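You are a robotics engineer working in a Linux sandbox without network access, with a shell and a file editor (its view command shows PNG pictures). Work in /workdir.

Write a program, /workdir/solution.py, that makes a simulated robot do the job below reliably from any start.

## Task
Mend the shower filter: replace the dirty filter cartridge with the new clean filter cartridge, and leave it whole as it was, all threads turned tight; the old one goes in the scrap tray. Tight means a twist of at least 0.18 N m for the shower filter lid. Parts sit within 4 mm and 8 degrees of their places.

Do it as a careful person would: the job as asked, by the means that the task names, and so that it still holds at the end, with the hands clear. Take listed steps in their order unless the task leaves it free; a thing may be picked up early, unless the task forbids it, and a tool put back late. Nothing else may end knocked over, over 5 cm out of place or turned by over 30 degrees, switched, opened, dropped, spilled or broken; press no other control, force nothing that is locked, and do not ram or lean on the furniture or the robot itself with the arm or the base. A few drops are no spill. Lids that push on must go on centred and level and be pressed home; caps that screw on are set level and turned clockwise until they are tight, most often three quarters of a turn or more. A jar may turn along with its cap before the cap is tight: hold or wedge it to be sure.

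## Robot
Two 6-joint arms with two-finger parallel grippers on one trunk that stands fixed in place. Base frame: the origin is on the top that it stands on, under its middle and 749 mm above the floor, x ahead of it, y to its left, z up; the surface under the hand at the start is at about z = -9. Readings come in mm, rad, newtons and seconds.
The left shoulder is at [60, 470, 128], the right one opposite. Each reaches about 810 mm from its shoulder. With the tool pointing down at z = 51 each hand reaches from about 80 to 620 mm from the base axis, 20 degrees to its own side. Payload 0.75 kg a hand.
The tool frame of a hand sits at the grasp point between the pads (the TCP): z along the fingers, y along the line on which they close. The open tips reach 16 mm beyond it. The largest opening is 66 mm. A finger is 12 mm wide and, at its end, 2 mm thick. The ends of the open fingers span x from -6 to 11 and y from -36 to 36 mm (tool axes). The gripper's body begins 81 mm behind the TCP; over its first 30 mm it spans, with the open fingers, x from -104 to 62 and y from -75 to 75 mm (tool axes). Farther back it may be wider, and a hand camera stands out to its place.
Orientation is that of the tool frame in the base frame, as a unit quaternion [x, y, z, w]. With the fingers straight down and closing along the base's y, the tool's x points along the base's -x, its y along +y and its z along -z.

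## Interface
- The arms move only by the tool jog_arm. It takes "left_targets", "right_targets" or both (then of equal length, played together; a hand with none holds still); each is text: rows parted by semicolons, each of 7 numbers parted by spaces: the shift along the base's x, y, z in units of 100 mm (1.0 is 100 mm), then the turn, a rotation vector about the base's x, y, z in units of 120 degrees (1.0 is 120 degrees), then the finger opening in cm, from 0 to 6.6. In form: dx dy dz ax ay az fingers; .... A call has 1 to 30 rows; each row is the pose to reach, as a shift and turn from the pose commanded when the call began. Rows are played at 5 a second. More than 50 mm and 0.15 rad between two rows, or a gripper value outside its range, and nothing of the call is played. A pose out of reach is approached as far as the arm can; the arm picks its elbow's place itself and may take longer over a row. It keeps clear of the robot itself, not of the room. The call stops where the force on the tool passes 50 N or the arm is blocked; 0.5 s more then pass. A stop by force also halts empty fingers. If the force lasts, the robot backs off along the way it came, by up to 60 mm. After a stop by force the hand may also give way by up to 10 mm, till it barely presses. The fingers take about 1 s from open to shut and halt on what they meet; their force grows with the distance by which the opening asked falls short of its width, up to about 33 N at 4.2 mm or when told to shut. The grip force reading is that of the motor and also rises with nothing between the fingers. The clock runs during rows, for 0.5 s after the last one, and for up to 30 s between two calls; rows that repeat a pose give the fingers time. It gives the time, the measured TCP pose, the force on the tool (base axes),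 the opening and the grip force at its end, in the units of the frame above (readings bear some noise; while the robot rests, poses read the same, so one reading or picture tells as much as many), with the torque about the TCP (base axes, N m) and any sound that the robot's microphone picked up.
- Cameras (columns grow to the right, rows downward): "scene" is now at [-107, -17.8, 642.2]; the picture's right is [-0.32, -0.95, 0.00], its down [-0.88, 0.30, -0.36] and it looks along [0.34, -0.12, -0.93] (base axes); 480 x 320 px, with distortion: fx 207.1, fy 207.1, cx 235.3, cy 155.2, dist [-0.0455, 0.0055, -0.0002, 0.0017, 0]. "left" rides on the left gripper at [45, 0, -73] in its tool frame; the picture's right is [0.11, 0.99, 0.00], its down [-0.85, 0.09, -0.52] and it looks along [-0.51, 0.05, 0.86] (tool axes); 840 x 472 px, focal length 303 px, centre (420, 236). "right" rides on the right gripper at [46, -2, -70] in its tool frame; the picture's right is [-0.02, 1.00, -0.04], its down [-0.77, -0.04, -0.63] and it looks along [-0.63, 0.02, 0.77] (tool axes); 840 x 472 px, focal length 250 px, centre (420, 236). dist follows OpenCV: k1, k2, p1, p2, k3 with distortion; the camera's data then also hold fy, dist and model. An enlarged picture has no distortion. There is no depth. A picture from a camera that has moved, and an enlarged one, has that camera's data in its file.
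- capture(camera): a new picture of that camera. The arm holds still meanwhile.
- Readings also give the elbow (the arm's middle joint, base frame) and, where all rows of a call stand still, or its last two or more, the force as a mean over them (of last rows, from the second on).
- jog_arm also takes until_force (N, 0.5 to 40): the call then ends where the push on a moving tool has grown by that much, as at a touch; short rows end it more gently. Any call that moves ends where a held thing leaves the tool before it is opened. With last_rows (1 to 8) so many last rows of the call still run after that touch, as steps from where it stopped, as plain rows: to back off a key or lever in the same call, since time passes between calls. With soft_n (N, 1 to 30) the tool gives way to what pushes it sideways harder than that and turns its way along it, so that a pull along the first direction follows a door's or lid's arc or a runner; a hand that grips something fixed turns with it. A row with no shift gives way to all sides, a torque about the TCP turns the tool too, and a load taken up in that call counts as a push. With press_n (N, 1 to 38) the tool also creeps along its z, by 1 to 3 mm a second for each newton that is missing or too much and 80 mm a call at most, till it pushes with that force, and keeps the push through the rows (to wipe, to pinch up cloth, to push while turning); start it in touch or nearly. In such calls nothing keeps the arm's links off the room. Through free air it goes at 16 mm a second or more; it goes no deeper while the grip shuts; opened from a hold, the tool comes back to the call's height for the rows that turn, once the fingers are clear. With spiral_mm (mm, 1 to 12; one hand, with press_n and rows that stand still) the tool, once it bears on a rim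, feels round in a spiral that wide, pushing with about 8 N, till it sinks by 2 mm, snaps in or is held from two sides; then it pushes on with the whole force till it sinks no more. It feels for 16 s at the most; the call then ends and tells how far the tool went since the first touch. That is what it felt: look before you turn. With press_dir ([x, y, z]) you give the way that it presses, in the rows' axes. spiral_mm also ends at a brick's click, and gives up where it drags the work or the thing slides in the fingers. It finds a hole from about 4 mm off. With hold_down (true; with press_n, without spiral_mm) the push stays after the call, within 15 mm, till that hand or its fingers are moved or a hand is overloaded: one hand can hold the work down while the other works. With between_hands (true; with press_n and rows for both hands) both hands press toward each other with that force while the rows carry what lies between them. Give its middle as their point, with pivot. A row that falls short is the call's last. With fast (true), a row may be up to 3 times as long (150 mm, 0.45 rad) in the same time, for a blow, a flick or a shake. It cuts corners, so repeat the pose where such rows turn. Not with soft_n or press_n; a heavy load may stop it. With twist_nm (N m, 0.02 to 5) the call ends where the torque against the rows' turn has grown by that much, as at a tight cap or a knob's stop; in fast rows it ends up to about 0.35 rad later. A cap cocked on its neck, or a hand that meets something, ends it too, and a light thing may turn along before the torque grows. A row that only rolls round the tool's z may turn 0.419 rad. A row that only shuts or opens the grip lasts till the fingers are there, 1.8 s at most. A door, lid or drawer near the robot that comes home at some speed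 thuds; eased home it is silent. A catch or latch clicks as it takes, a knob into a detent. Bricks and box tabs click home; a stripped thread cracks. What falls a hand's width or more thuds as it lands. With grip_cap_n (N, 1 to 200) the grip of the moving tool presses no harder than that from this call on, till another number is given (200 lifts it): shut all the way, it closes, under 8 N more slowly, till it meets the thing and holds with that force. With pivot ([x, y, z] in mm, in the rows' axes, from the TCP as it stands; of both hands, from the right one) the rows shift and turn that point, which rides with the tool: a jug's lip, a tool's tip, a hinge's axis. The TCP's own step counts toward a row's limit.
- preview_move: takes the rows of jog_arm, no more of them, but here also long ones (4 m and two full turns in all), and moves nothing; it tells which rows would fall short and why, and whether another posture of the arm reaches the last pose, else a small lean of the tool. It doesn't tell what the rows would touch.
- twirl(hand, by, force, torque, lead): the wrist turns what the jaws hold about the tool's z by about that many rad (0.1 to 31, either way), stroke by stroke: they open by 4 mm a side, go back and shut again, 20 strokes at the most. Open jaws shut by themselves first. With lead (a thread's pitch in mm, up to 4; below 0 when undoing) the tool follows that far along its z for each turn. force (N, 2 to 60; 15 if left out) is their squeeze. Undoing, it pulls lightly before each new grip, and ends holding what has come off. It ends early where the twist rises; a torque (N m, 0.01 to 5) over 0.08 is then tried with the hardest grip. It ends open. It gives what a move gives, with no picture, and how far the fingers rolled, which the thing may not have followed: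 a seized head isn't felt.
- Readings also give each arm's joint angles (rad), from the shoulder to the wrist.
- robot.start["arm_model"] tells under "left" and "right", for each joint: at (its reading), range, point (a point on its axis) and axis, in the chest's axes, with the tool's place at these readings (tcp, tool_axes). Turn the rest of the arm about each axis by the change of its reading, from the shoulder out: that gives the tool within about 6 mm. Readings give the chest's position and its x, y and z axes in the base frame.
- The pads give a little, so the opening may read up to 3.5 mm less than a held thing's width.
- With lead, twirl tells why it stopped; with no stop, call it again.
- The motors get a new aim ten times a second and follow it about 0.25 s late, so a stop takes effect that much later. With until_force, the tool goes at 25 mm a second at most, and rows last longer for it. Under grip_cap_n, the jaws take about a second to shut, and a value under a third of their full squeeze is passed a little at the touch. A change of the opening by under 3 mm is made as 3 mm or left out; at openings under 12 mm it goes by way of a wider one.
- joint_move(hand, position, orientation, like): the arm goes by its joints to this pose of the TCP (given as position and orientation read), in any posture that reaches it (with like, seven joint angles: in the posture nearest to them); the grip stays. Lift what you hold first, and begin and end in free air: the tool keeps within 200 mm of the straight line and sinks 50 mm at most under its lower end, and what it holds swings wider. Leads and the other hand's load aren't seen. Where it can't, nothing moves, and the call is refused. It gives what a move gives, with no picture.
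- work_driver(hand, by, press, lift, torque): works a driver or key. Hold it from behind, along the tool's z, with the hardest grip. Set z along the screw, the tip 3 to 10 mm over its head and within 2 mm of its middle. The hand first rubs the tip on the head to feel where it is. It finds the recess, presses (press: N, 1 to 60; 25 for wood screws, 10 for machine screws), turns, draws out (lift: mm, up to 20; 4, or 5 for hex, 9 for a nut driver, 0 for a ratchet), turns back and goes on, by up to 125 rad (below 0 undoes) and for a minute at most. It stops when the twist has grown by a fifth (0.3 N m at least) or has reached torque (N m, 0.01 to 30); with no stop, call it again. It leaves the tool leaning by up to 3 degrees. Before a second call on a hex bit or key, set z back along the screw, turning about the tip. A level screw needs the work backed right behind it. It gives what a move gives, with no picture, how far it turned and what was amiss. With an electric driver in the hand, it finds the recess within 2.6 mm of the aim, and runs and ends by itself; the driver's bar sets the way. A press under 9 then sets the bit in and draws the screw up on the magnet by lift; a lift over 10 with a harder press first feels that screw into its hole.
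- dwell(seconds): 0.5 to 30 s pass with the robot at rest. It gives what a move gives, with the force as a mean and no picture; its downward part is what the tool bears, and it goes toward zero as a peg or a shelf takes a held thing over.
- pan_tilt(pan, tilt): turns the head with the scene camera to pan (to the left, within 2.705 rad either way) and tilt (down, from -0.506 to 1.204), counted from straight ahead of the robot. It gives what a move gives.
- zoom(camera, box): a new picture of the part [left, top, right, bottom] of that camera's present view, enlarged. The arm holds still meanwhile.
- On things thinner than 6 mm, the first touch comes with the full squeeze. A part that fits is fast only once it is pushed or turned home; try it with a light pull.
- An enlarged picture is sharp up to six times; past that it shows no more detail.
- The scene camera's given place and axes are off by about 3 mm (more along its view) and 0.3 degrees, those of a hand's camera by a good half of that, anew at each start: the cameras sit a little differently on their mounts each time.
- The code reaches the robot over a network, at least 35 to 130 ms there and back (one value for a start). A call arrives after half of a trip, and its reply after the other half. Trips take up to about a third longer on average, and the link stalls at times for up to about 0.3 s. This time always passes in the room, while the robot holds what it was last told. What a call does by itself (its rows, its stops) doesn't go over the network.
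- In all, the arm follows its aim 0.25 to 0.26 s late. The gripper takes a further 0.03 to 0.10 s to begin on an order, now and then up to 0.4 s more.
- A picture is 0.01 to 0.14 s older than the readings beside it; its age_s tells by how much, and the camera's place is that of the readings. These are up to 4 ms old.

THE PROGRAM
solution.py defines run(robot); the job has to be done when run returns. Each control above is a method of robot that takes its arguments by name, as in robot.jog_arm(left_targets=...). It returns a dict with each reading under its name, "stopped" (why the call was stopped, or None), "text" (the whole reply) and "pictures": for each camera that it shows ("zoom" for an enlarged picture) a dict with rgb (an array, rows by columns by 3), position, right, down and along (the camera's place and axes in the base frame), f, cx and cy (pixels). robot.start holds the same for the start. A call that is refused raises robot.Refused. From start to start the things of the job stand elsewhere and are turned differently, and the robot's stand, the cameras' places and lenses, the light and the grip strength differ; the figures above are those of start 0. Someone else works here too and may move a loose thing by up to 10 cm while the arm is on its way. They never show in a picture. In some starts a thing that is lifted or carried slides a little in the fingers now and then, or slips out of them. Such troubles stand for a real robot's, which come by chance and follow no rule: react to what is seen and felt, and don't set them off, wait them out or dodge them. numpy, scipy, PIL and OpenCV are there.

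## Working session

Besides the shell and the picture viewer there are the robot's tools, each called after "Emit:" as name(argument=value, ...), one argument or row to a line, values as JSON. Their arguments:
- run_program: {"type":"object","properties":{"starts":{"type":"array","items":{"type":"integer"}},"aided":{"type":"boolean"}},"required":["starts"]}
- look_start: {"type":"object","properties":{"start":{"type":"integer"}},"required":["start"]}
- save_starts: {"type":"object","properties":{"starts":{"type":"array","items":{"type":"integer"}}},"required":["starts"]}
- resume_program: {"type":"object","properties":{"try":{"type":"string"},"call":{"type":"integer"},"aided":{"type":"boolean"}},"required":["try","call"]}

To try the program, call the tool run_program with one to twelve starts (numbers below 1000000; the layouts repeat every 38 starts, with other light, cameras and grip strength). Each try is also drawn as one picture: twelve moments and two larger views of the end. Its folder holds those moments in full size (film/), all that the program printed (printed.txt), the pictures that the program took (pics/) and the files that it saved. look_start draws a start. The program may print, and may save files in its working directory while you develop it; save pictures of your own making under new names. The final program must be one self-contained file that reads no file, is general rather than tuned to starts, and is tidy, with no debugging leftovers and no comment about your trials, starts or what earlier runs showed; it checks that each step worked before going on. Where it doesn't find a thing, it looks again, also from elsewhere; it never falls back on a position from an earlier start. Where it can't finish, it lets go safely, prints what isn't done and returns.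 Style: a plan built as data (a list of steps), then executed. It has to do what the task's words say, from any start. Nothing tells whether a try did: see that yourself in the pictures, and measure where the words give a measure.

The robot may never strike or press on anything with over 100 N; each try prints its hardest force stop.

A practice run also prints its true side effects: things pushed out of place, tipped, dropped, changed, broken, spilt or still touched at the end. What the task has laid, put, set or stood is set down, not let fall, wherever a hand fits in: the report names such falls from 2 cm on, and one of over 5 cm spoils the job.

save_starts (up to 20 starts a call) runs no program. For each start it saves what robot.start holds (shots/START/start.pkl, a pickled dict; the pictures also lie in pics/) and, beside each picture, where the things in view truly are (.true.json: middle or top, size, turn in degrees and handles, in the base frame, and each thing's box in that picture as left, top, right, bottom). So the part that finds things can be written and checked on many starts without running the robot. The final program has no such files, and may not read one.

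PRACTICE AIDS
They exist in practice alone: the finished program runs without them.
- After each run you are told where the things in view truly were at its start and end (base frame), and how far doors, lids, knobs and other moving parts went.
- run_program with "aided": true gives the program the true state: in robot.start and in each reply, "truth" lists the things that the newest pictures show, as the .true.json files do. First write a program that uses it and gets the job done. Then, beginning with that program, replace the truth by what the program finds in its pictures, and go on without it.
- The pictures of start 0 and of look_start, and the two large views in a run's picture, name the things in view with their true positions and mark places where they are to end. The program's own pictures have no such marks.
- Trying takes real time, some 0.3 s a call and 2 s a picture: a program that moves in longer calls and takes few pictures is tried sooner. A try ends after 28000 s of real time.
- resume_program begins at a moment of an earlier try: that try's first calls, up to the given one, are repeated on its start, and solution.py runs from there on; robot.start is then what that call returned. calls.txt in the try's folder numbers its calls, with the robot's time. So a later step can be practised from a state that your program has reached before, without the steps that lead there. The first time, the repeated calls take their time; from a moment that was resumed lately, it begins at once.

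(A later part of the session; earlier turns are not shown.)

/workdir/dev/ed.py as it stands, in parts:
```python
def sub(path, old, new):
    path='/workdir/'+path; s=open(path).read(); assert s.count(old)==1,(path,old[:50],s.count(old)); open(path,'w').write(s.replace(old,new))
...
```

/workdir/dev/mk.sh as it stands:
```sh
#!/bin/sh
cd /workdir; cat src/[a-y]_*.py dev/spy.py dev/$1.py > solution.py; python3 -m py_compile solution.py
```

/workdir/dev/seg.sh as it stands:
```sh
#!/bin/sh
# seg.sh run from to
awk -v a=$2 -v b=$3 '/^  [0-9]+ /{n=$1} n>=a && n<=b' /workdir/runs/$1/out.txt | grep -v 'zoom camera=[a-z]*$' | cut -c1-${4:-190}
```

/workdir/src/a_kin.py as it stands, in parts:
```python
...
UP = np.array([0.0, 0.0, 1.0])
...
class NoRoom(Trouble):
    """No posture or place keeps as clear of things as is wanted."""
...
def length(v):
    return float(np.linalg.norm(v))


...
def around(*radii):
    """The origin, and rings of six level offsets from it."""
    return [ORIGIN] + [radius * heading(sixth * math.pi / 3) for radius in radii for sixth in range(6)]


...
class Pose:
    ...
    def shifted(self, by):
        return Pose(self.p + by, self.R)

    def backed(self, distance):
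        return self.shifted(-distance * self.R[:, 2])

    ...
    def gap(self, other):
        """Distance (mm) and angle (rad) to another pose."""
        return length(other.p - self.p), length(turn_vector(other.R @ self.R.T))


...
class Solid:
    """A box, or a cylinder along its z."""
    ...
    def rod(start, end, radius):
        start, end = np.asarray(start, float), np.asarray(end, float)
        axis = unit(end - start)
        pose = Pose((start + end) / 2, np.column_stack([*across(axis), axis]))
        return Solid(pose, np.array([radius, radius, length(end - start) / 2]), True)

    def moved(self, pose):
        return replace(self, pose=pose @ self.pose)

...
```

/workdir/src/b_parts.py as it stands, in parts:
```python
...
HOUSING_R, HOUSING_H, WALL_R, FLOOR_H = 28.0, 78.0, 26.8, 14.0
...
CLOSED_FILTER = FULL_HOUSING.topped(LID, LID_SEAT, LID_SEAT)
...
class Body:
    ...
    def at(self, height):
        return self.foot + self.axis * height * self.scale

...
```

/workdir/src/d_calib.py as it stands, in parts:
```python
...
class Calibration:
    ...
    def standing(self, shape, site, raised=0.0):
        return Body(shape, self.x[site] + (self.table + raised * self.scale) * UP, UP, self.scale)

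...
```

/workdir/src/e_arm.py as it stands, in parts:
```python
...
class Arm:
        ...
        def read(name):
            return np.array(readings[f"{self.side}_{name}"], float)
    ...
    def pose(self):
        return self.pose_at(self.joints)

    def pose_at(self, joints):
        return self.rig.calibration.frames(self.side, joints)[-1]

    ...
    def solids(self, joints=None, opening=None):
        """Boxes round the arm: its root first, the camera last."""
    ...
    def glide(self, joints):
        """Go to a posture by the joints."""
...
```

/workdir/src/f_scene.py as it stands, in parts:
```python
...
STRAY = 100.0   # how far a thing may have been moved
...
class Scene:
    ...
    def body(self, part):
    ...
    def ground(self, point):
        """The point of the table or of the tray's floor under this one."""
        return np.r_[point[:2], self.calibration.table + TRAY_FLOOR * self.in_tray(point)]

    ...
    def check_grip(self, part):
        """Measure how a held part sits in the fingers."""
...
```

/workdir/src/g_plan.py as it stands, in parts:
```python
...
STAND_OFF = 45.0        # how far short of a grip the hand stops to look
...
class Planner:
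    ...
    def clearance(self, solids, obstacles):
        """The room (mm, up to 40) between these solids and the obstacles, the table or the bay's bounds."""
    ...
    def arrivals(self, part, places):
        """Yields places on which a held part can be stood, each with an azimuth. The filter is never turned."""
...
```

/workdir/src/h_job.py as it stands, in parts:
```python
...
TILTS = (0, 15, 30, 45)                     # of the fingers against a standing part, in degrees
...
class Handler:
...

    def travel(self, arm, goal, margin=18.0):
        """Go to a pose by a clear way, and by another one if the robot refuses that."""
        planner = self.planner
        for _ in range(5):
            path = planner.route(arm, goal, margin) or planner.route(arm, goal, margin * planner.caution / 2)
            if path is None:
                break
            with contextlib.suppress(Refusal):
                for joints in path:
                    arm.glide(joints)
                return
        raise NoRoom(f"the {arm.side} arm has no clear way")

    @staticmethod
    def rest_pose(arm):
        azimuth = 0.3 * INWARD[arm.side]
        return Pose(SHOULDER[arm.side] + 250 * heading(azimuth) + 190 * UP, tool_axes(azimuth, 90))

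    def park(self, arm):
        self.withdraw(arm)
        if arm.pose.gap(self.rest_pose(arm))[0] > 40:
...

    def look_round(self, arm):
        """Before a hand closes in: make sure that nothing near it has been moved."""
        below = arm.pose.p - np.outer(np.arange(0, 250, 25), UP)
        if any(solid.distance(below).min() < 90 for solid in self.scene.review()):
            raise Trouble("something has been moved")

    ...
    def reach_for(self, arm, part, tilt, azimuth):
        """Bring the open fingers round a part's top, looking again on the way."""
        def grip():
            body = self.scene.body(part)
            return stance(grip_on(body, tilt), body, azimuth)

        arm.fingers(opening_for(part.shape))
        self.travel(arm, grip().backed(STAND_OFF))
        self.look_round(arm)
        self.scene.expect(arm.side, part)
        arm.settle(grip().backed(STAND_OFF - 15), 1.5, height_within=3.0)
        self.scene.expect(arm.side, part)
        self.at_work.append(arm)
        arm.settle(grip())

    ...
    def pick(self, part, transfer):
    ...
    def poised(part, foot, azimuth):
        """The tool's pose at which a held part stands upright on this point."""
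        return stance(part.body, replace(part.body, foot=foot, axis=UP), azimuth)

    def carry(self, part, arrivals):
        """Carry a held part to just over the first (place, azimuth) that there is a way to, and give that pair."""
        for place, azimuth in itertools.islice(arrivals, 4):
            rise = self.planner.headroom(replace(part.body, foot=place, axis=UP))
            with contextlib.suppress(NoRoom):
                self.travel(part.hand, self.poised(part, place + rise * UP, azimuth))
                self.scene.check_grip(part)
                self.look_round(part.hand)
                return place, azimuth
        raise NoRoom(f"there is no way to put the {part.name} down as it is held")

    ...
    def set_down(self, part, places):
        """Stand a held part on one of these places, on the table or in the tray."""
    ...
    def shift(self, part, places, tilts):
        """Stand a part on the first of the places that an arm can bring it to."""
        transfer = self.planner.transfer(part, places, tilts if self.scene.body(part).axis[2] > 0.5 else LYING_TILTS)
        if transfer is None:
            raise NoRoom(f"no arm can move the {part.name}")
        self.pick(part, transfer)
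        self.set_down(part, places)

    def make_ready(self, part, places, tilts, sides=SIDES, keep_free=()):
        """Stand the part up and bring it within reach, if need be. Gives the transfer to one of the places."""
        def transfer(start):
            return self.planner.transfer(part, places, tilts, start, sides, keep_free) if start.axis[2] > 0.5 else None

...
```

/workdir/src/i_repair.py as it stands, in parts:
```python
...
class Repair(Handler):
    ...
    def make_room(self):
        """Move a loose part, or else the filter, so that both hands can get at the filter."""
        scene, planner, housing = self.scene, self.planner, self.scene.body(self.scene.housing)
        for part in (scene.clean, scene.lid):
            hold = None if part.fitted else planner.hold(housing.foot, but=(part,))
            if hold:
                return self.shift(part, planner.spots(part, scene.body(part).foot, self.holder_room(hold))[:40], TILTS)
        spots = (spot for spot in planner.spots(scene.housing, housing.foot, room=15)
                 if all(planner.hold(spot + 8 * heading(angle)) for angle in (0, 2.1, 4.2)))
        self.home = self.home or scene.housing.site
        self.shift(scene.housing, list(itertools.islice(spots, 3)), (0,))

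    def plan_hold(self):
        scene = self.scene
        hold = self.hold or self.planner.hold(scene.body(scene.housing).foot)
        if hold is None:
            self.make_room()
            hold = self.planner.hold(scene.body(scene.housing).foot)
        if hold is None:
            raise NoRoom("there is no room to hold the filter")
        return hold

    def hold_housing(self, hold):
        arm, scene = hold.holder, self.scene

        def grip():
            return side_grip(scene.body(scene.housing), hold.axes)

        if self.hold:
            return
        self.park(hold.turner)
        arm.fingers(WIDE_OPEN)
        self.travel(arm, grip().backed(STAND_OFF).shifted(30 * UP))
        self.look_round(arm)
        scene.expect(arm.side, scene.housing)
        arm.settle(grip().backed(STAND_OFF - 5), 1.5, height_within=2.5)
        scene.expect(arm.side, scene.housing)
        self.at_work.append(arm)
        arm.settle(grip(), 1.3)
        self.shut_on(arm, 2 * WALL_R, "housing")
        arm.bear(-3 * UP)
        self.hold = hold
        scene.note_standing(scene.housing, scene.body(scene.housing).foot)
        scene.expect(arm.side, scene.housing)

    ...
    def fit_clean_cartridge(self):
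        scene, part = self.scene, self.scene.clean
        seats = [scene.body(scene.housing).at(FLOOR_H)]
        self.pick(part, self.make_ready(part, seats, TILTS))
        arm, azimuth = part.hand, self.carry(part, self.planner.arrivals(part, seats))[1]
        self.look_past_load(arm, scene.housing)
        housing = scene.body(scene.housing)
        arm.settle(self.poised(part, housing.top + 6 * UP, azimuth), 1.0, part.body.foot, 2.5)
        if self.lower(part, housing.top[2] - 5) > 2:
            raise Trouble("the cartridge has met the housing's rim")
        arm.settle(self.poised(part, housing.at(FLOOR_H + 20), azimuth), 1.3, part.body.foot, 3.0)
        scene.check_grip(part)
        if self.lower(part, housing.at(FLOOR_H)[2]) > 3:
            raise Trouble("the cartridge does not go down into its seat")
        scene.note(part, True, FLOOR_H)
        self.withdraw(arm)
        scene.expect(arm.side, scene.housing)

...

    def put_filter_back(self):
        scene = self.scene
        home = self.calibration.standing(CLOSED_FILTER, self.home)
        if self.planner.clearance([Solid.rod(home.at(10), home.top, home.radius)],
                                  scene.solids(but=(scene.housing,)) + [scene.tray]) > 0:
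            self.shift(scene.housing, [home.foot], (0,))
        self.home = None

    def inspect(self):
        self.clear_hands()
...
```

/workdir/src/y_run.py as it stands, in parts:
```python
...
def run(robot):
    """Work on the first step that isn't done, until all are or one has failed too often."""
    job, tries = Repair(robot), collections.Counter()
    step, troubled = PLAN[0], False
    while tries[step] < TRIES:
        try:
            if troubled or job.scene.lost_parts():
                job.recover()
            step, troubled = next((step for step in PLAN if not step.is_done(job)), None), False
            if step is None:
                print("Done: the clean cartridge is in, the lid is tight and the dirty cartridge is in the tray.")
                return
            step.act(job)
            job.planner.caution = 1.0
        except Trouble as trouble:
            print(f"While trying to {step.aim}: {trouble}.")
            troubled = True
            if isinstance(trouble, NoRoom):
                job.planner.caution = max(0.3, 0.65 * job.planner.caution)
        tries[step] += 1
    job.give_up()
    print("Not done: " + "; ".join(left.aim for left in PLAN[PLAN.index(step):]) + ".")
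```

```bash
cd /workdir && cp -r src src_bak_050 && cat dev/ed.py && python3 - <<'EOF'
exec(open('dev/ed.py').read())
H='src/h_job.py'; I='src/i_repair.py'; Y='src/y_run.py'
sub(H,'''    def travel(self, arm, goal, margin=18.0):
        """Go to a pose by a clear way, and by another one if the robot refuses that."""
''','''    def travel(self, arm, goal, margin=18.0, watchful=False):
        """Go to a pose by a clear way, and by another one if the robot refuses that."""
''')
sub(H,'''                for joints in path:
                    arm.glide(joints)
                return
        raise NoRoom(f"the {arm.side} arm has no clear way")
''','''                for joints in path:
                    if watchful and arm.pose_at(joints).gap(goal)[0] < STRAY < 2 * arm.pose.gap(goal)[0]:
                        self.look_round(goal)
                    arm.glide(joints)
                return
        raise NoRoom(f"the {arm.side} arm has no clear way")

    def close_in(self, arm, goal):
        """Go to a pose near the work, watching on the way whether anything there is moved."""
        self.travel(arm, goal, watchful=True)
        self.look_round(goal)
''')
sub(H,'''    def look_round(self, arm):
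        """Before a hand closes in: make sure that nothing near it has been moved."""
        below = arm.pose.p - np.outer(np.arange(0, 250, 25), UP)
''','''    def look_round(self, pose):
        """Make sure that nothing near or under this pose has been moved."""
        below = pose.p - np.outer(np.arange(0, 250, 25), UP)
''')
sub(H,'''        self.travel(arm, grip().backed(STAND_OFF))
        self.look_round(arm)
''','''        self.close_in(arm, grip().backed(STAND_OFF))
''')
sub(H,'''                self.travel(part.hand, self.poised(part, place + rise * UP, azimuth))
                self.scene.check_grip(part)
                self.look_round(part.hand)
''','''                self.close_in(part.hand, self.poised(part, place + rise * UP, azimuth))
                self.scene.check_grip(part)
''')
sub(I,'''        self.travel(arm, grip().backed(STAND_OFF).shifted(30 * UP))
        self.look_round(arm)
''','''        self.close_in(arm, grip().backed(STAND_OFF).shifted(30 * UP))
''')
sub(I,'''        scene = self.scene
        places = [scene.ground(scene.tray.pose.p + offset) for offset in around(18)]
        self.pick(scene.dirty, self.make_ready(scene.dirty, places, TILTS))
        self.set_down(scene.dirty, places)
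''','''        scene = self.scene

        def places():
            return [scene.ground(scene.tray.pose.p + offset) for offset in around(18)]

        self.pick(scene.dirty, self.make_ready(scene.dirty, places(), TILTS))
        self.set_down(scene.dirty, places())
''')
sub(I,'''        seats = [scene.body(scene.housing).at(FLOOR_H)]
        self.pick(part, self.make_ready(part, seats, TILTS))
        arm, azimuth = part.hand, self.carry(part, self.planner.arrivals(part, seats))[1]
''','''
        def seats():
            return [scene.body(scene.housing).at(FLOOR_H)]

        self.pick(part, self.make_ready(part, seats(), TILTS))
        arm, azimuth = part.hand, self.carry(part, self.planner.arrivals(part, seats()))[1]
''')
EOF
grep -n "look_round\|close_in" src/*.py; grep -l MOVED runs/04[6-9]_*/out.txt; for f in $(grep -l MOVED runs/04[6-9]_*/out.txt); do echo $f; grep -B8 MOVED $f | grep -v 'zoom camera=[a-z]*$' | cut -c1-150; done | head -90
```

```text
def sub(path, old, new):
    path='/workdir/'+path; s=open(path).read(); assert s.count(old)==1,(path,old[:50],s.count(old)); open(path,'w').write(s.replace(old,new))
def cut(path, a, b, new):
    path='/workdir/'+path; s=open(path).read(); i=s.index(a); j=s.index(b,i) if b else len(s); open(path,'w').write(s[:i]+new+s[j:])
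src/h_job.py:29:                        self.look_round(goal)
src/h_job.py:34:    def close_in(self, arm, goal):
src/h_job.py:37:        self.look_round(goal)
src/h_job.py:82:    def look_round(self, pose):
src/h_job.py:111:        self.close_in(arm, grip().backed(STAND_OFF))
src/h_job.py:144:                self.close_in(part.hand, self.poised(part, place + rise * UP, azimuth))
src/i_repair.py:58:        self.close_in(arm, grip().backed(STAND_OFF).shifted(30 * UP))
runs/046_start41/out.txt
runs/049_start74/out.txt
runs/046_start41/out.txt
 sight scene lid False q0.07 pl0.0~1.5 su[] err [84.2 31.4  1.1]
  261 zoom camera=scene | clean 259,-148,57 y-101 t0
 sight scene lid True q0.73 pl0.0~1.5 su[3.1] err [-6.7  1.3  2.6]
# find scene lid True err [-6.7  1.3  2.6]
# review MOVED
runs/049_start74/out.txt
 sight scene lid False q0.15 pl0.0~1.5 su[] err [-66.9  13.   -1.7]
 sight scene lid True q0.68 pl0.0~1.5 su[3.5] err [-6.   2.9 -1.1]
# find scene lid True err [-6.   2.9 -1.1]
# review MOVED
```

```bash
cd /workdir && python3 - <<'EOF'
exec(open('dev/ed.py').read())
H='src/h_job.py'; I='src/i_repair.py'; Y='src/y_run.py'
sub(H,'''< STRAY < 2 * arm.pose.gap(goal)[0]:''','''< STRAY:''')
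sub(I,'''    def put_filter_back(self):
        scene = self.scene
        home = self.calibration.standing(CLOSED_FILTER, self.home)
        if self.planner.clearance([Solid.rod(home.at(10), home.top, home.radius)],
                                  scene.solids(but=(scene.housing,)) + [scene.tray]) > 0:
            self.shift(scene.housing, [home.foot], (0,))
        self.home = None
''','''    def put_filter_back(self):
        scene = self.scene
        home = self.calibration.standing(CLOSED_FILTER, self.home)
        room = self.planner.clearance([Solid.rod(home.at(10), home.top, home.radius)],
                                      scene.solids(but=(scene.housing,)) + [scene.tray])
        if room > 0 and length(home.foot - scene.body(scene.housing).foot) > 15:
            self.shift(scene.housing, [home.foot], (0,))
        self.home = None
''')
sub(I,'''        self.home = self.home or scene.housing.site
        self.shift(scene.housing, list(itertools.islice(spots, 3)), (0,))
''','''        spots = list(itertools.islice(spots, 3))
        if planner.transfer(scene.housing, spots, (0,)):
            self.home = self.home or scene.housing.site
            self.shift(scene.housing, spots, (0,))
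''')
sub(Y,'''        except Trouble as trouble:''','''        except (Trouble, ValueError) as trouble:''')
EOF
grep -h "lid " runs/046_start41/out.txt | grep -n "| lid" | tail -32 | cut -c1-160 | head -14;  dev/seg.sh 046_start41 236 262 150 | grep -v jog_
```

```text
76:  305 join hand=right position=[ 201.6 -196.3  183.3] | lid 200,-206,135 y95 t0
77:  306 join hand=right position=[ 187.8 -185.9  231.1] | lid 187,-190,183 y175 t0
78:  307 join hand=right position=[ 265.  -145.9  197.3] | lid 260,-151,153 y175 t0
79:  308 zoom camera=right | lid 261,-151,153 y175 t0
81:  310 jog_ R n8 d(-7.7 0.6 -45.1) r2 > (258.5 -147.6 149.9) q-2.72 F(0 1 4) T-0.01 w17.9 | lid 258,-149,113 y176 t1
82:  311 jog_ R n2 d(6.2 -0.0 4.5) r1 > (258.4 -147.7 149.2) q-2.72 F(-4 -8 -2) T0.13 w17.9 | lid 258,-150,112 y176 t1
83:  312 jog_ R n2 d(-0.6 -1.7 0.8) r1 > (258.8 -147.6 149.0) q-2.72 F(-2 -2 -1) T-0.11 w17.9 | lid 258,-149,112 y176 t1
84:  313 jog_ R n5 d(-3.0 0.4 -20.4) r1 > (259.1 -147.5 138.8) q-2.72 F(-0 1 14) T-0.10 w17.9 | housi 259,-150,35 y-93 t1 | clean 259,-150,58 y-100 t1 | lid 259
88:  316 jog_ R n2 d(0.0 0.0 -0.2) r44 > (259.3 -146.3 138.3) q-1.96 F(0 0 6) T0.08 w17.9 | housi 259,-150,35 y-93 t0 | clean 260,-150,57 y-100 t0 | lid 260,-15
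89:  317 jog_ R n2 d(0.0 0.0 -0.2) r44 > (259.8 -145.5 138.2) q-1.20 F(-1 -1 5) T0.16 w17.9 | housi 259,-150,35 y-93 t1 | clean 259,-150,58 y-100 t1 | lid 259,-
90:  318 jog_ R n2 d(0.0 0.0 -0.2) r44 > (261.3 -145.2 138.1) q-0.42 F(-1 -4 5) T0.08 w17.9 | lid 259,-151,101 y45 t1
91:  319 jog_ R n2 d(0.0 0.0 -0.2) r44 > (263.0 -146.3 137.8) q0.35 F(1 0 6) T0.09 w17.9 | housi 258,-150,35 y-93 t1 | lid 258,-151,101 y1 t1
92:  320 jog_ R n2 d(0.0 0.0 -0.2) r44 > (263.5 -148.0 137.4) q1.12 F(4 1 7) T0.11 w17.9 | housi 258,-151,35 y-93 t0 | clean 259,-150,57 y-100 t0 | lid 258,-151
93:  321 jog_ R n2 d(0.0 0.0 -0.2) r44 > (263.2 -149.4 137.1) q1.89 F(2 -0 8) T0.16 w17.9 | housi 259,-150,35 y-93 t0 | lid 258,-151,100 y-87 t0
 sight right filter True q0.65 pl2.1~0.3 su[1.1] err [-4.3  0.9  1. ]
##  put_lid_on 236 311.7
# hold left range 5.4
  237 join hand=right position=[ 324.2 -270.6  246.1]
  238 join hand=right position=[ 301.4 -401.5  324. ]
  239 join hand=left position=[303.8 394.2 331.7]
  240 join hand=left position=[411.5 212.3 241.9]
  241 join hand=left position=[381.   17.1 170.5]
  242 join hand=left position=[ 234.5 -100.8  117.3]
  243 join hand=left position=[ 241.1 -101.3  109. ]
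 review ok
 sight left filter True q0.64 pl0.8~0.2 su[4.9] err [-3.9  3.8  0.5]
 sight left filter True q0.68 pl-0.5~0.2 su[0.5] err [-3.8  3.8  1.4]
  251 capt camera=left
 sight left filter True q0.63 pl-0.4~0.3 su[0.4] err [-4.   3.4  1.2]
  253 join hand=right position=[ 316.8 -270.4  255.8]
  254 join hand=right position=[ 257.7 -141.8  181. ]
 sight right filter True q0.76 pl-0.7~0.4 su[1.5] err [-4.6  1.3  1.9]
# pick lid right tilt 0
  256 join hand=right position=[ 350.2 -197.1  116. ] | lid 255,-230,31 y9 t0
 sight scene lid False q0.07 pl0.0~1.5 su[] err [84.2 31.4  1.1]
  261 zoom camera=scene | clean 259,-148,57 y-101 t0
```

```bash
cd /workdir && dev/mk.sh fake
```

```text
(no output)
```

Emit:
run_program(
  starts=[1,3,8,12,20,27],
  aided=true,
)

```text
start 1: the program ran to its end; ended at 489 s after 401 calls; force stops 0; side effects: none; picture: runs/051_start1/film.png
truly, at the start (base frame, mm): shower filter housing middle [200.0, 39.0, 41.0], turned 75.0 degrees; clean filter cartridge middle [222.0, 189.0, 50.0], turned 126.0 degrees; shower filter lid middle [200.0, 39.0, 108.0], turned -173.0 degrees; dirty filter cartridge middle [200.0, 39.0, 65.0], turned 75.0 degrees; scrap tray top [88.0, -157.0, 3.0], turned 80.0 degrees; scrap tray middle [88.0, -157.0, 13.0], turned 80.0 degrees
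truly, at the end (base frame, mm): shower filter housing middle [198.0, 42.0, 41.0], turned 77.0 degrees; clean filter cartridge middle [199.0, 41.0, 65.0], turned 122.0 degrees; shower filter lid middle [198.0, 42.0, 108.0], turned -85.0 degrees; dirty filter cartridge middle [89.0, -156.0, 54.0], turned 87.0 degrees; scrap tray top [88.0, -155.0, 3.0], turned 80.0 degrees

start 3: the program ran to its end; ended at 415 s after 341 calls; force stops 0; side effects: none; picture: runs/051_start3/film.png
truly, at the start (base frame, mm): shower filter housing middle [257.0, -142.0, 35.0], turned -94.0 degrees; clean filter cartridge middle [167.0, -198.0, 44.0], turned -93.0 degrees; shower filter lid middle [257.0, -142.0, 96.0], turned -94.0 degrees; dirty filter cartridge middle [257.0, -142.0, 57.0], turned -94.0 degrees; scrap tray top [101.0, 179.0, 1.0], turned -88.0 degrees; leaflet middle [524.0, -117.0, 130.0], turned -82.0 degrees
truly, at the end (base frame, mm): shower filter housing middle [256.0, -146.0, 35.0], turned -93.0 degrees; clean filter cartridge middle [257.0, -146.0, 57.0], turned -108.0 degrees; shower filter lid middle [256.0, -146.0, 96.0], turned -92.0 degrees; dirty filter cartridge middle [103.0, 183.0, 48.0], turned -47.0 degrees; scrap tray top [101.0, 179.0, 1.0], turned -88.0 degrees; scrap tray middle [101.0, 179.0, 12.0], turned -88.0 degrees; leaflet middle [524.0, -117.0, 130.0], turned -82.0 degrees

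start 8: the program ran to its end; ended at 532 s after 416 calls; force stops 0; side effects: none; picture: runs/051_start8/film.png
truly, at the start (base frame, mm): shower filter housing middle [199.0, -115.0, 31.0], turned -141.0 degrees; clean filter cartridge middle [107.0, -126.0, 39.0], turned -108.0 degrees; shower filter lid middle [199.0, -115.0, 90.0], turned 30.0 degrees; dirty filter cartridge middle [199.0, -115.0, 52.0], turned -141.0 degrees; scrap tray top [48.0, 158.0, -2.0], turned -90.0 degrees; leaflet middle [422.0, -152.0, 122.0], turned -87.0 degrees
truly, at the end (base frame, mm): shower filter housing middle [200.0, -119.0, 31.0], turned -139.0 degrees; clean filter cartridge middle [200.0, -119.0, 52.0], turned -134.0 degrees; shower filter lid middle [200.0, -119.0, 89.0], turned 88.0 degrees; dirty filter cartridge middle [62.0, 145.0, 43.0], turned -98.0 degrees; scrap tray top [48.0, 160.0, -2.0], turned -90.0 degrees; leaflet middle [422.0, -152.0, 122.0], turned -87.0 degrees

start 12: the program ran to its end; ended at 472 s after 388 calls; force stops 0; side effects: none; picture: runs/051_start12/film.png
truly, at the start (base frame, mm): shower filter housing middle [132.0, 137.0, 32.0], turned 74.0 degrees; clean filter cartridge middle [238.0, 145.0, 41.0], turned -79.0 degrees; shower filter lid middle [132.0, 137.0, 96.0], turned 74.0 degrees; dirty filter cartridge middle [132.0, 137.0, 55.0], turned 74.0 degrees; scrap tray top [189.0, -146.0, -4.0], turned 88.0 degrees; scrap tray middle [189.0, -146.0, 6.0], turned 88.0 degrees
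truly, at the end (base frame, mm): shower filter housing middle [132.0, 143.0, 32.0], turned 73.0 degrees; clean filter cartridge middle [132.0, 143.0, 55.0], turned -91.0 degrees; shower filter lid middle [132.0, 143.0, 96.0], turned 89.0 degrees; dirty filter cartridge middle [200.0, -139.0, 45.0], turned 77.0 degrees; scrap tray top [189.0, -146.0, -4.0], turned 88.0 degrees; scrap tray middle [189.0, -146.0, 6.0], turned 88.0 degrees

start 20: the program ran to its end; ended at 536 s after 458 calls; force stops 0; side effects: none; picture: runs/051_start20/film.png
truly, at the start (base frame, mm): shower filter housing middle [112.0, 130.0, 36.0], turned 100.0 degrees; clean filter cartridge middle [86.0, 222.0, 45.0], turned 82.0 degrees; shower filter lid middle [112.0, 130.0, 99.0], turned -86.0 degrees; scrap tray top [66.0, -168.0, 2.0], turned 103.0 degrees
truly, at the end (base frame, mm): shower filter housing middle [113.0, 133.0, 36.0], turned 103.0 degrees; clean filter cartridge middle [113.0, 133.0, 58.0], turned 78.0 degrees; shower filter lid middle [113.0, 133.0, 98.0], turned 135.0 degrees; dirty filter cartridge middle [66.0, -171.0, 49.0], turned 110.0 degrees; scrap tray top [66.0, -166.0, 2.0], turned 103.0 degrees

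start 27: the program ran to its end; ended at 635 s after 524 calls; force stops 0; side effects: none; picture: runs/051_start27/film.png
truly, at the start (base frame, mm): shower filter housing middle [84.0, 72.0, 31.0], turned -41.0 degrees; clean filter cartridge middle [109.0, -40.0, 39.0], turned -82.0 degrees; shower filter lid middle [84.0, 72.0, 89.0], turned -41.0 degrees; scrap tray top [41.0, 251.0, -1.0], turned -75.0 degrees; scrap tray middle [41.0, 251.0, 11.0], turned -75.0 degrees; leaflet middle [342.0, 26.0, 120.0], turned -91.0 degrees
truly, at the end (base frame, mm): shower filter housing middle [84.0, 71.0, 31.0], turned -39.0 degrees; clean filter cartridge middle [84.0, 71.0, 52.0], turned -122.0 degrees; shower filter lid middle [84.0, 71.0, 89.0], turned 26.0 degrees; dirty filter cartridge middle [30.0, 236.0, 43.0], turned 164.0 degrees; scrap tray middle [41.0, 250.0, 11.0], turned -75.0 degrees; leaflet middle [342.0, 26.0, 120.0], turned -91.0 degrees
```

```bash
cd /workdir && python3 dev/rep.py 051 | uniq -f1 | cut -c1-200; cat src/a_kin.py
```

```text
051_start1 
   #! FAKE cal [-48.  59.] nosee19 MOVED 
   #! FAKE hold [-83.   4.] l3.9 nosee74 MOVED 
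   !79 something has been moved. r5.4 STUCK pl-1.3 
   #! FAKE tray dirR0 MOVED 
   #! FAKE clean [-32.  -3.] cleL0 lidL0 T0.38 pl-2.5 DONE 401 t 487.6 cpu 94
051_start3 
   #! FAKE cal [70. 38.] nosee19 MOVED 
   #! FAKE hold [ 73. -53.] l5.4 nosee74 MOVED 
   !79 something has been moved. pl-0.8 
   #! FAKE tray dirR30 MOVED 
   #! FAKE clean [-34.   3.] cleR0 lidR0 T0.55 pl-1.3 DONE 341 t 413.6 cpu 88
051_start8 
   #! FAKE cal [79. -5.] nosee24 MOVED 
   #! FAKE hold [ 61. -59.] l5.4 nosee80 MOVED 
   !85 something has been moved. STUCK pl-0.7 
   #! FAKE tray dirR15 MOVED 
   #! FAKE clean [ -9. -30.] cleR0 lidR0 T0.27 W0.51 pl-1.0 DONE 416 t 530.9 cpu 92
051_start12 
   #! FAKE cal [-32.  71.] nosee20 MOVED 
   #! FAKE hold [ 3. 88.] 
   !74 there is no room to hold the filter. nosee76 MOVED r5.4 STUCK pl-0.8 
   #! FAKE tray dirL15 MOVED 
   #! FAKE clean [-33.   8.] cleL0 lidL0 T0.41 pl-1.2 DONE 388 t 471.5 cpu 89
051_start20 
   #! FAKE cal [-75.  18.] nosee20 MOVED 
   #! FAKE hold [ 72. -51.] r5.4 nosee82 MOVED 
   !87 something has been moved. pl-0.6 
   #! FAKE tray dirL15 MOVED 
   !201 there is no way to put the dirty cartridge down as it is held. dirR0 
   #! FAKE clean [ 28. -16.] cleL0 lidL0 T0.25 W0.73 pl-1.2 DONE 458 t 534.8 cpu 99
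051_start27 
   #! FAKE cal [ 54. -54.] nosee22 MOVED 
   #! FAKE hold [72. 37.] cleR0 nosee86 MOVED 
   !91 something has been moved. filL0 
   X117 {'stopped in row 1 (left hand)': 'the held thing left the tool; the commanded pose is now the measur 
   !117 the left arm was held up: stopped in row 1 (left hand): the held thing left the tool; the commanded pose is no 
   !118 the filter has left the fingers. l4.2 STUCK STUCK STUCK pl-1.0 
   #! FAKE tray dirL15 MOVED 
   #! FAKE clean [ -7. -31.] cleR0 lidR0 T0.37 pl-1.2 filL0 DONE 524 t 633.7 cpu 116
import collections
import contextlib
import functools
import itertools
import math
from dataclasses import dataclass, replace
from typing import Callable

import cv2
import numpy as np
from scipy.spatial.transform import Rotation

UP = np.array([0.0, 0.0, 1.0])
ORIGIN = np.zeros(3)
SIDES = ("left", "right")
OTHER = {"left": "right", "right": "left"}
INWARD = {"left": -1, "right": 1}   # the way that an arm swings toward the middle


class Trouble(Exception):
    """Something did not work out."""


class Refusal(Trouble):
    """The robot has refused a call; nothing has moved."""


class NoRoom(Trouble):
    """No posture or place keeps as clear of things as is wanted."""


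# ---------------------------------------------------------------- geometry

def unit(v):
    return v / (np.linalg.norm(v, axis=-1, keepdims=True) + 1e-12)


def length(v):
    return float(np.linalg.norm(v))


def wrap(angle):
    return (angle + math.pi) % (2 * math.pi) - math.pi


def heading(angle):
    return np.array([math.cos(angle), math.sin(angle), 0.0])


def around(*radii):
    """The origin, and rings of six level offsets from it."""
    return [ORIGIN] + [radius * heading(sixth * math.pi / 3) for radius in radii for sixth in range(6)]


def turn(vector):
    return Rotation.from_rotvec(vector).as_matrix()


def turn_vector(matrix):
    return Rotation.from_matrix(matrix).as_rotvec()


def degrees_between(a, b):
    return math.degrees(math.atan2(length(np.cross(a, b)), a @ b))


def turn_onto(a, b):
    """The smallest rotation that takes direction a to direction b."""
    return turn(unit(np.cross(a, b)) * math.radians(degrees_between(a, b)))


def across(axis):
    """Two unit vectors square to the axis and to each other."""
    first = unit(np.cross(axis, np.eye(3)[np.argmin(np.abs(axis))]))
    return first, np.cross(axis, first)


def about(index, angle):
    c, s = math.cos(angle), math.sin(angle)
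    i, j = (index + 1) % 3, (index + 2) % 3
    matrix = np.eye(3)
    matrix[i, i], matrix[j, j], matrix[i, j], matrix[j, i] = c, c, -s, s
    return matrix


def lattice(xs, ys):
    """Points of the plane z = 0, xs by ys by 3."""
    return np.stack(np.meshgrid(xs, ys, [0.0], indexing="ij"), -1)[:, :, 0]


@dataclass(frozen=True, eq=False)
class Pose:
    p: np.ndarray
    R: np.ndarray

    def __matmul__(self, other):
        return Pose(self.p + self.R @ other.p, self.R @ other.R)

    def inverse(self):
        return Pose(-self.p @ self.R, self.R.T)

    def apply(self, points):
        return self.p + points @ self.R.T

    def shifted(self, by):
        return Pose(self.p + by, self.R)

    def backed(self, distance):
        return self.shifted(-distance * self.R[:, 2])

    def turned(self, matrix, pivot):
        return Pose(pivot + matrix @ (self.p - pivot), matrix @ self.R)

    def toward(self, other, share):
        spin = turn_vector(other.R @ self.R.T)
        return Pose(self.p + share * (other.p - self.p), turn(share * spin) @ self.R)

    def gap(self, other):
        """Distance (mm) and angle (rad) to another pose."""
        return length(other.p - self.p), length(turn_vector(other.R @ self.R.T))


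BASE = Pose(ORIGIN, np.eye(3))


@functools.cache
def unit_skin(counts, is_round):
    """Points on the surface of the unit box or cylinder."""
    points = np.array(list(itertools.product(*(np.linspace(-1, 1, n) for n in counts))))
    points = points[np.abs(points).max(1) == 1]
    if is_round:
        points[:, :2] /= np.maximum(1, np.linalg.norm(points[:, :2], axis=1, keepdims=True))
    return points


@dataclass(frozen=True, eq=False)
class Solid:
    """A box, or a cylinder along its z."""
    pose: Pose
    half: np.ndarray
    is_round: bool = False

    @staticmethod
    def box(frame, *spans):
        low, high = np.array(spans, float).T
        return Solid(Pose(frame.apply((low + high) / 2), frame.R), np.abs(high - low) / 2)

    @staticmethod
    def rod(start, end, radius):
        start, end = np.asarray(start, float), np.asarray(end, float)
        axis = unit(end - start)
        pose = Pose((start + end) / 2, np.column_stack([*across(axis), axis]))
        return Solid(pose, np.array([radius, radius, length(end - start) / 2]), True)

    def moved(self, pose):
        return replace(self, pose=pose @ self.pose)

    def skin(self):
        return self.pose.apply(unit_skin(tuple(2 + int(h / 9) for h in self.half), self.is_round) * self.half)

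    def distance(self, points):
        local = np.abs((points - self.pose.p) @ self.pose.R)
        if self.is_round:
            local[..., 0], local[..., 1] = np.hypot(local[..., 0], local[..., 1]), 0
        beyond = local - self.half
        return np.linalg.norm(np.maximum(beyond, 0), axis=-1) + np.minimum(beyond.max(-1), 0)

    def hides(self, points):
        """Which of the points it hides from the origin."""
        eye, rays = -self.pose.p @ self.pose.R, points @ self.pose.R + 1e-9
        first, second = (-self.half - eye) / rays, (self.half - eye) / rays
        enter = np.maximum(np.minimum(first, second).max(-1), 0)
        leave = np.minimum(np.maximum(first, second).min(-1), 1)
        if not self.is_round:
            return enter < leave
        flat = rays[..., :2]
        nearest = np.clip(-flat @ eye[:2] / (flat ** 2).sum(-1), enter, leave)
        return (enter < leave) & (np.linalg.norm(eye[:2] + nearest[..., None] * flat, axis=-1) < self.half[0])


# -------------------------------------------------------------- kinematics

SHOULDER = {"left": np.array([60.0, 470.0, 128.0]), "right": np.array([60.0, -470.0, 128.0])}
LINKS = np.array([[0, 0, 0], [0, 0, 0], [59.55, 0, 300], [200, 0, 0], [100, 0, 0], [0, 0, 0]])
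JOINT_AXES = (2, 1, 1, 0, 1, 0)
JOINT_ZERO = np.array([0, 0, math.pi / 2, 0, 0, 0])
JOINT_LOW = np.array([-2.9, -1.7, 0.35, -2.9, -1.72, -2.9])
JOINT_HIGH = np.array([2.9, 1.14, 2.95, 2.9, 2.12, 2.9])
UPPER_ARM, FOREARM, HAND = length(LINKS[2]), 300.0, 199.75
WRIST_TO_TOOL = np.array([[0.0, 0, 1], [0, 1, 0], [-1, 0, 0]])
PAD = np.array([2.5, 0.0, 6.0])     # middle of the finger pads, in the tool's frame


def tool_axes(azimuth, pitch):
    """Fingers along the azimuth (rad), pitched down (degrees), closing on a level line."""
    return about(2, azimuth) @ about(1, math.radians(pitch)) @ WRIST_TO_TOOL


def bearing(side, point):
    return math.atan2(point[1] - SHOULDER[side][1], point[0] - SHOULDER[side][0])


def link_frames(side, joints):
    """The frames of the six links and, last, of the tool."""
    frames, frame = [], Pose(SHOULDER[side], np.eye(3))
    for link, axis, angle in zip(LINKS, JOINT_AXES, joints - JOINT_ZERO):
        frame = frame @ Pose(link, about(axis, angle))
        frames.append(frame)
    return frames + [frame @ Pose(np.array([HAND, 0, 0]), WRIST_TO_TOOL)]


def forward(side, joints):
    return link_frames(side, joints)[-1]


def jacobian(side, joints):
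    """How the tool shifts and turns with each joint."""
    frames = link_frames(side, joints)
    axes = np.array([frame.R[:, i] for frame, i in zip(frames, JOINT_AXES)])
    return np.c_[np.cross(axes, frames[6].p - np.array([frame.p for frame in frames[:6]])), axes].T


def inverse(side, pose, near=None):
    """Elbow-up joint angles for a tool pose, with the wrist nearest to `near`; None if out of reach."""
    wrist = pose.p - HAND * pose.R[:, 2] - SHOULDER[side]
    span = length(wrist)
    if not 120 < span < UPPER_ARM + FOREARM - 4:
        return None
    waist = math.atan2(wrist[1], wrist[0])
    rise = math.asin(wrist[2] / span)
    upper = rise + math.acos((UPPER_ARM ** 2 + span ** 2 - FOREARM ** 2) / (2 * UPPER_ARM * span))
    dip = math.acos((FOREARM ** 2 + span ** 2 - UPPER_ARM ** 2) / (2 * FOREARM * span)) - rise
    shoulder = math.atan2(LINKS[2, 2], LINKS[2, 0]) - upper
    rest = (about(2, waist) @ about(1, dip)).T @ pose.R @ WRIST_TO_TOOL.T
    wanted = 0.0 if near is None else near[3]
    roll = math.atan2(rest[1, 0], -rest[2, 0]) if rest[0, 0] < 0.99999 else wanted
    if abs(wrap(roll - wanted)) > math.pi / 2:
        roll = wrap(roll + math.pi)
    rest = about(0, roll).T @ rest
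    return np.array([waist, shoulder, dip - shoulder + math.pi / 2, roll,
                     math.atan2(-rest[2, 0], rest[0, 0]), math.atan2(-rest[1, 2], rest[1, 1])])


def travel_left(joints):
    """How far (rad) the joints are from the nearest end of their ranges."""
    return float(np.minimum(joints - JOINT_LOW, JOINT_HIGH - joints).min())
```

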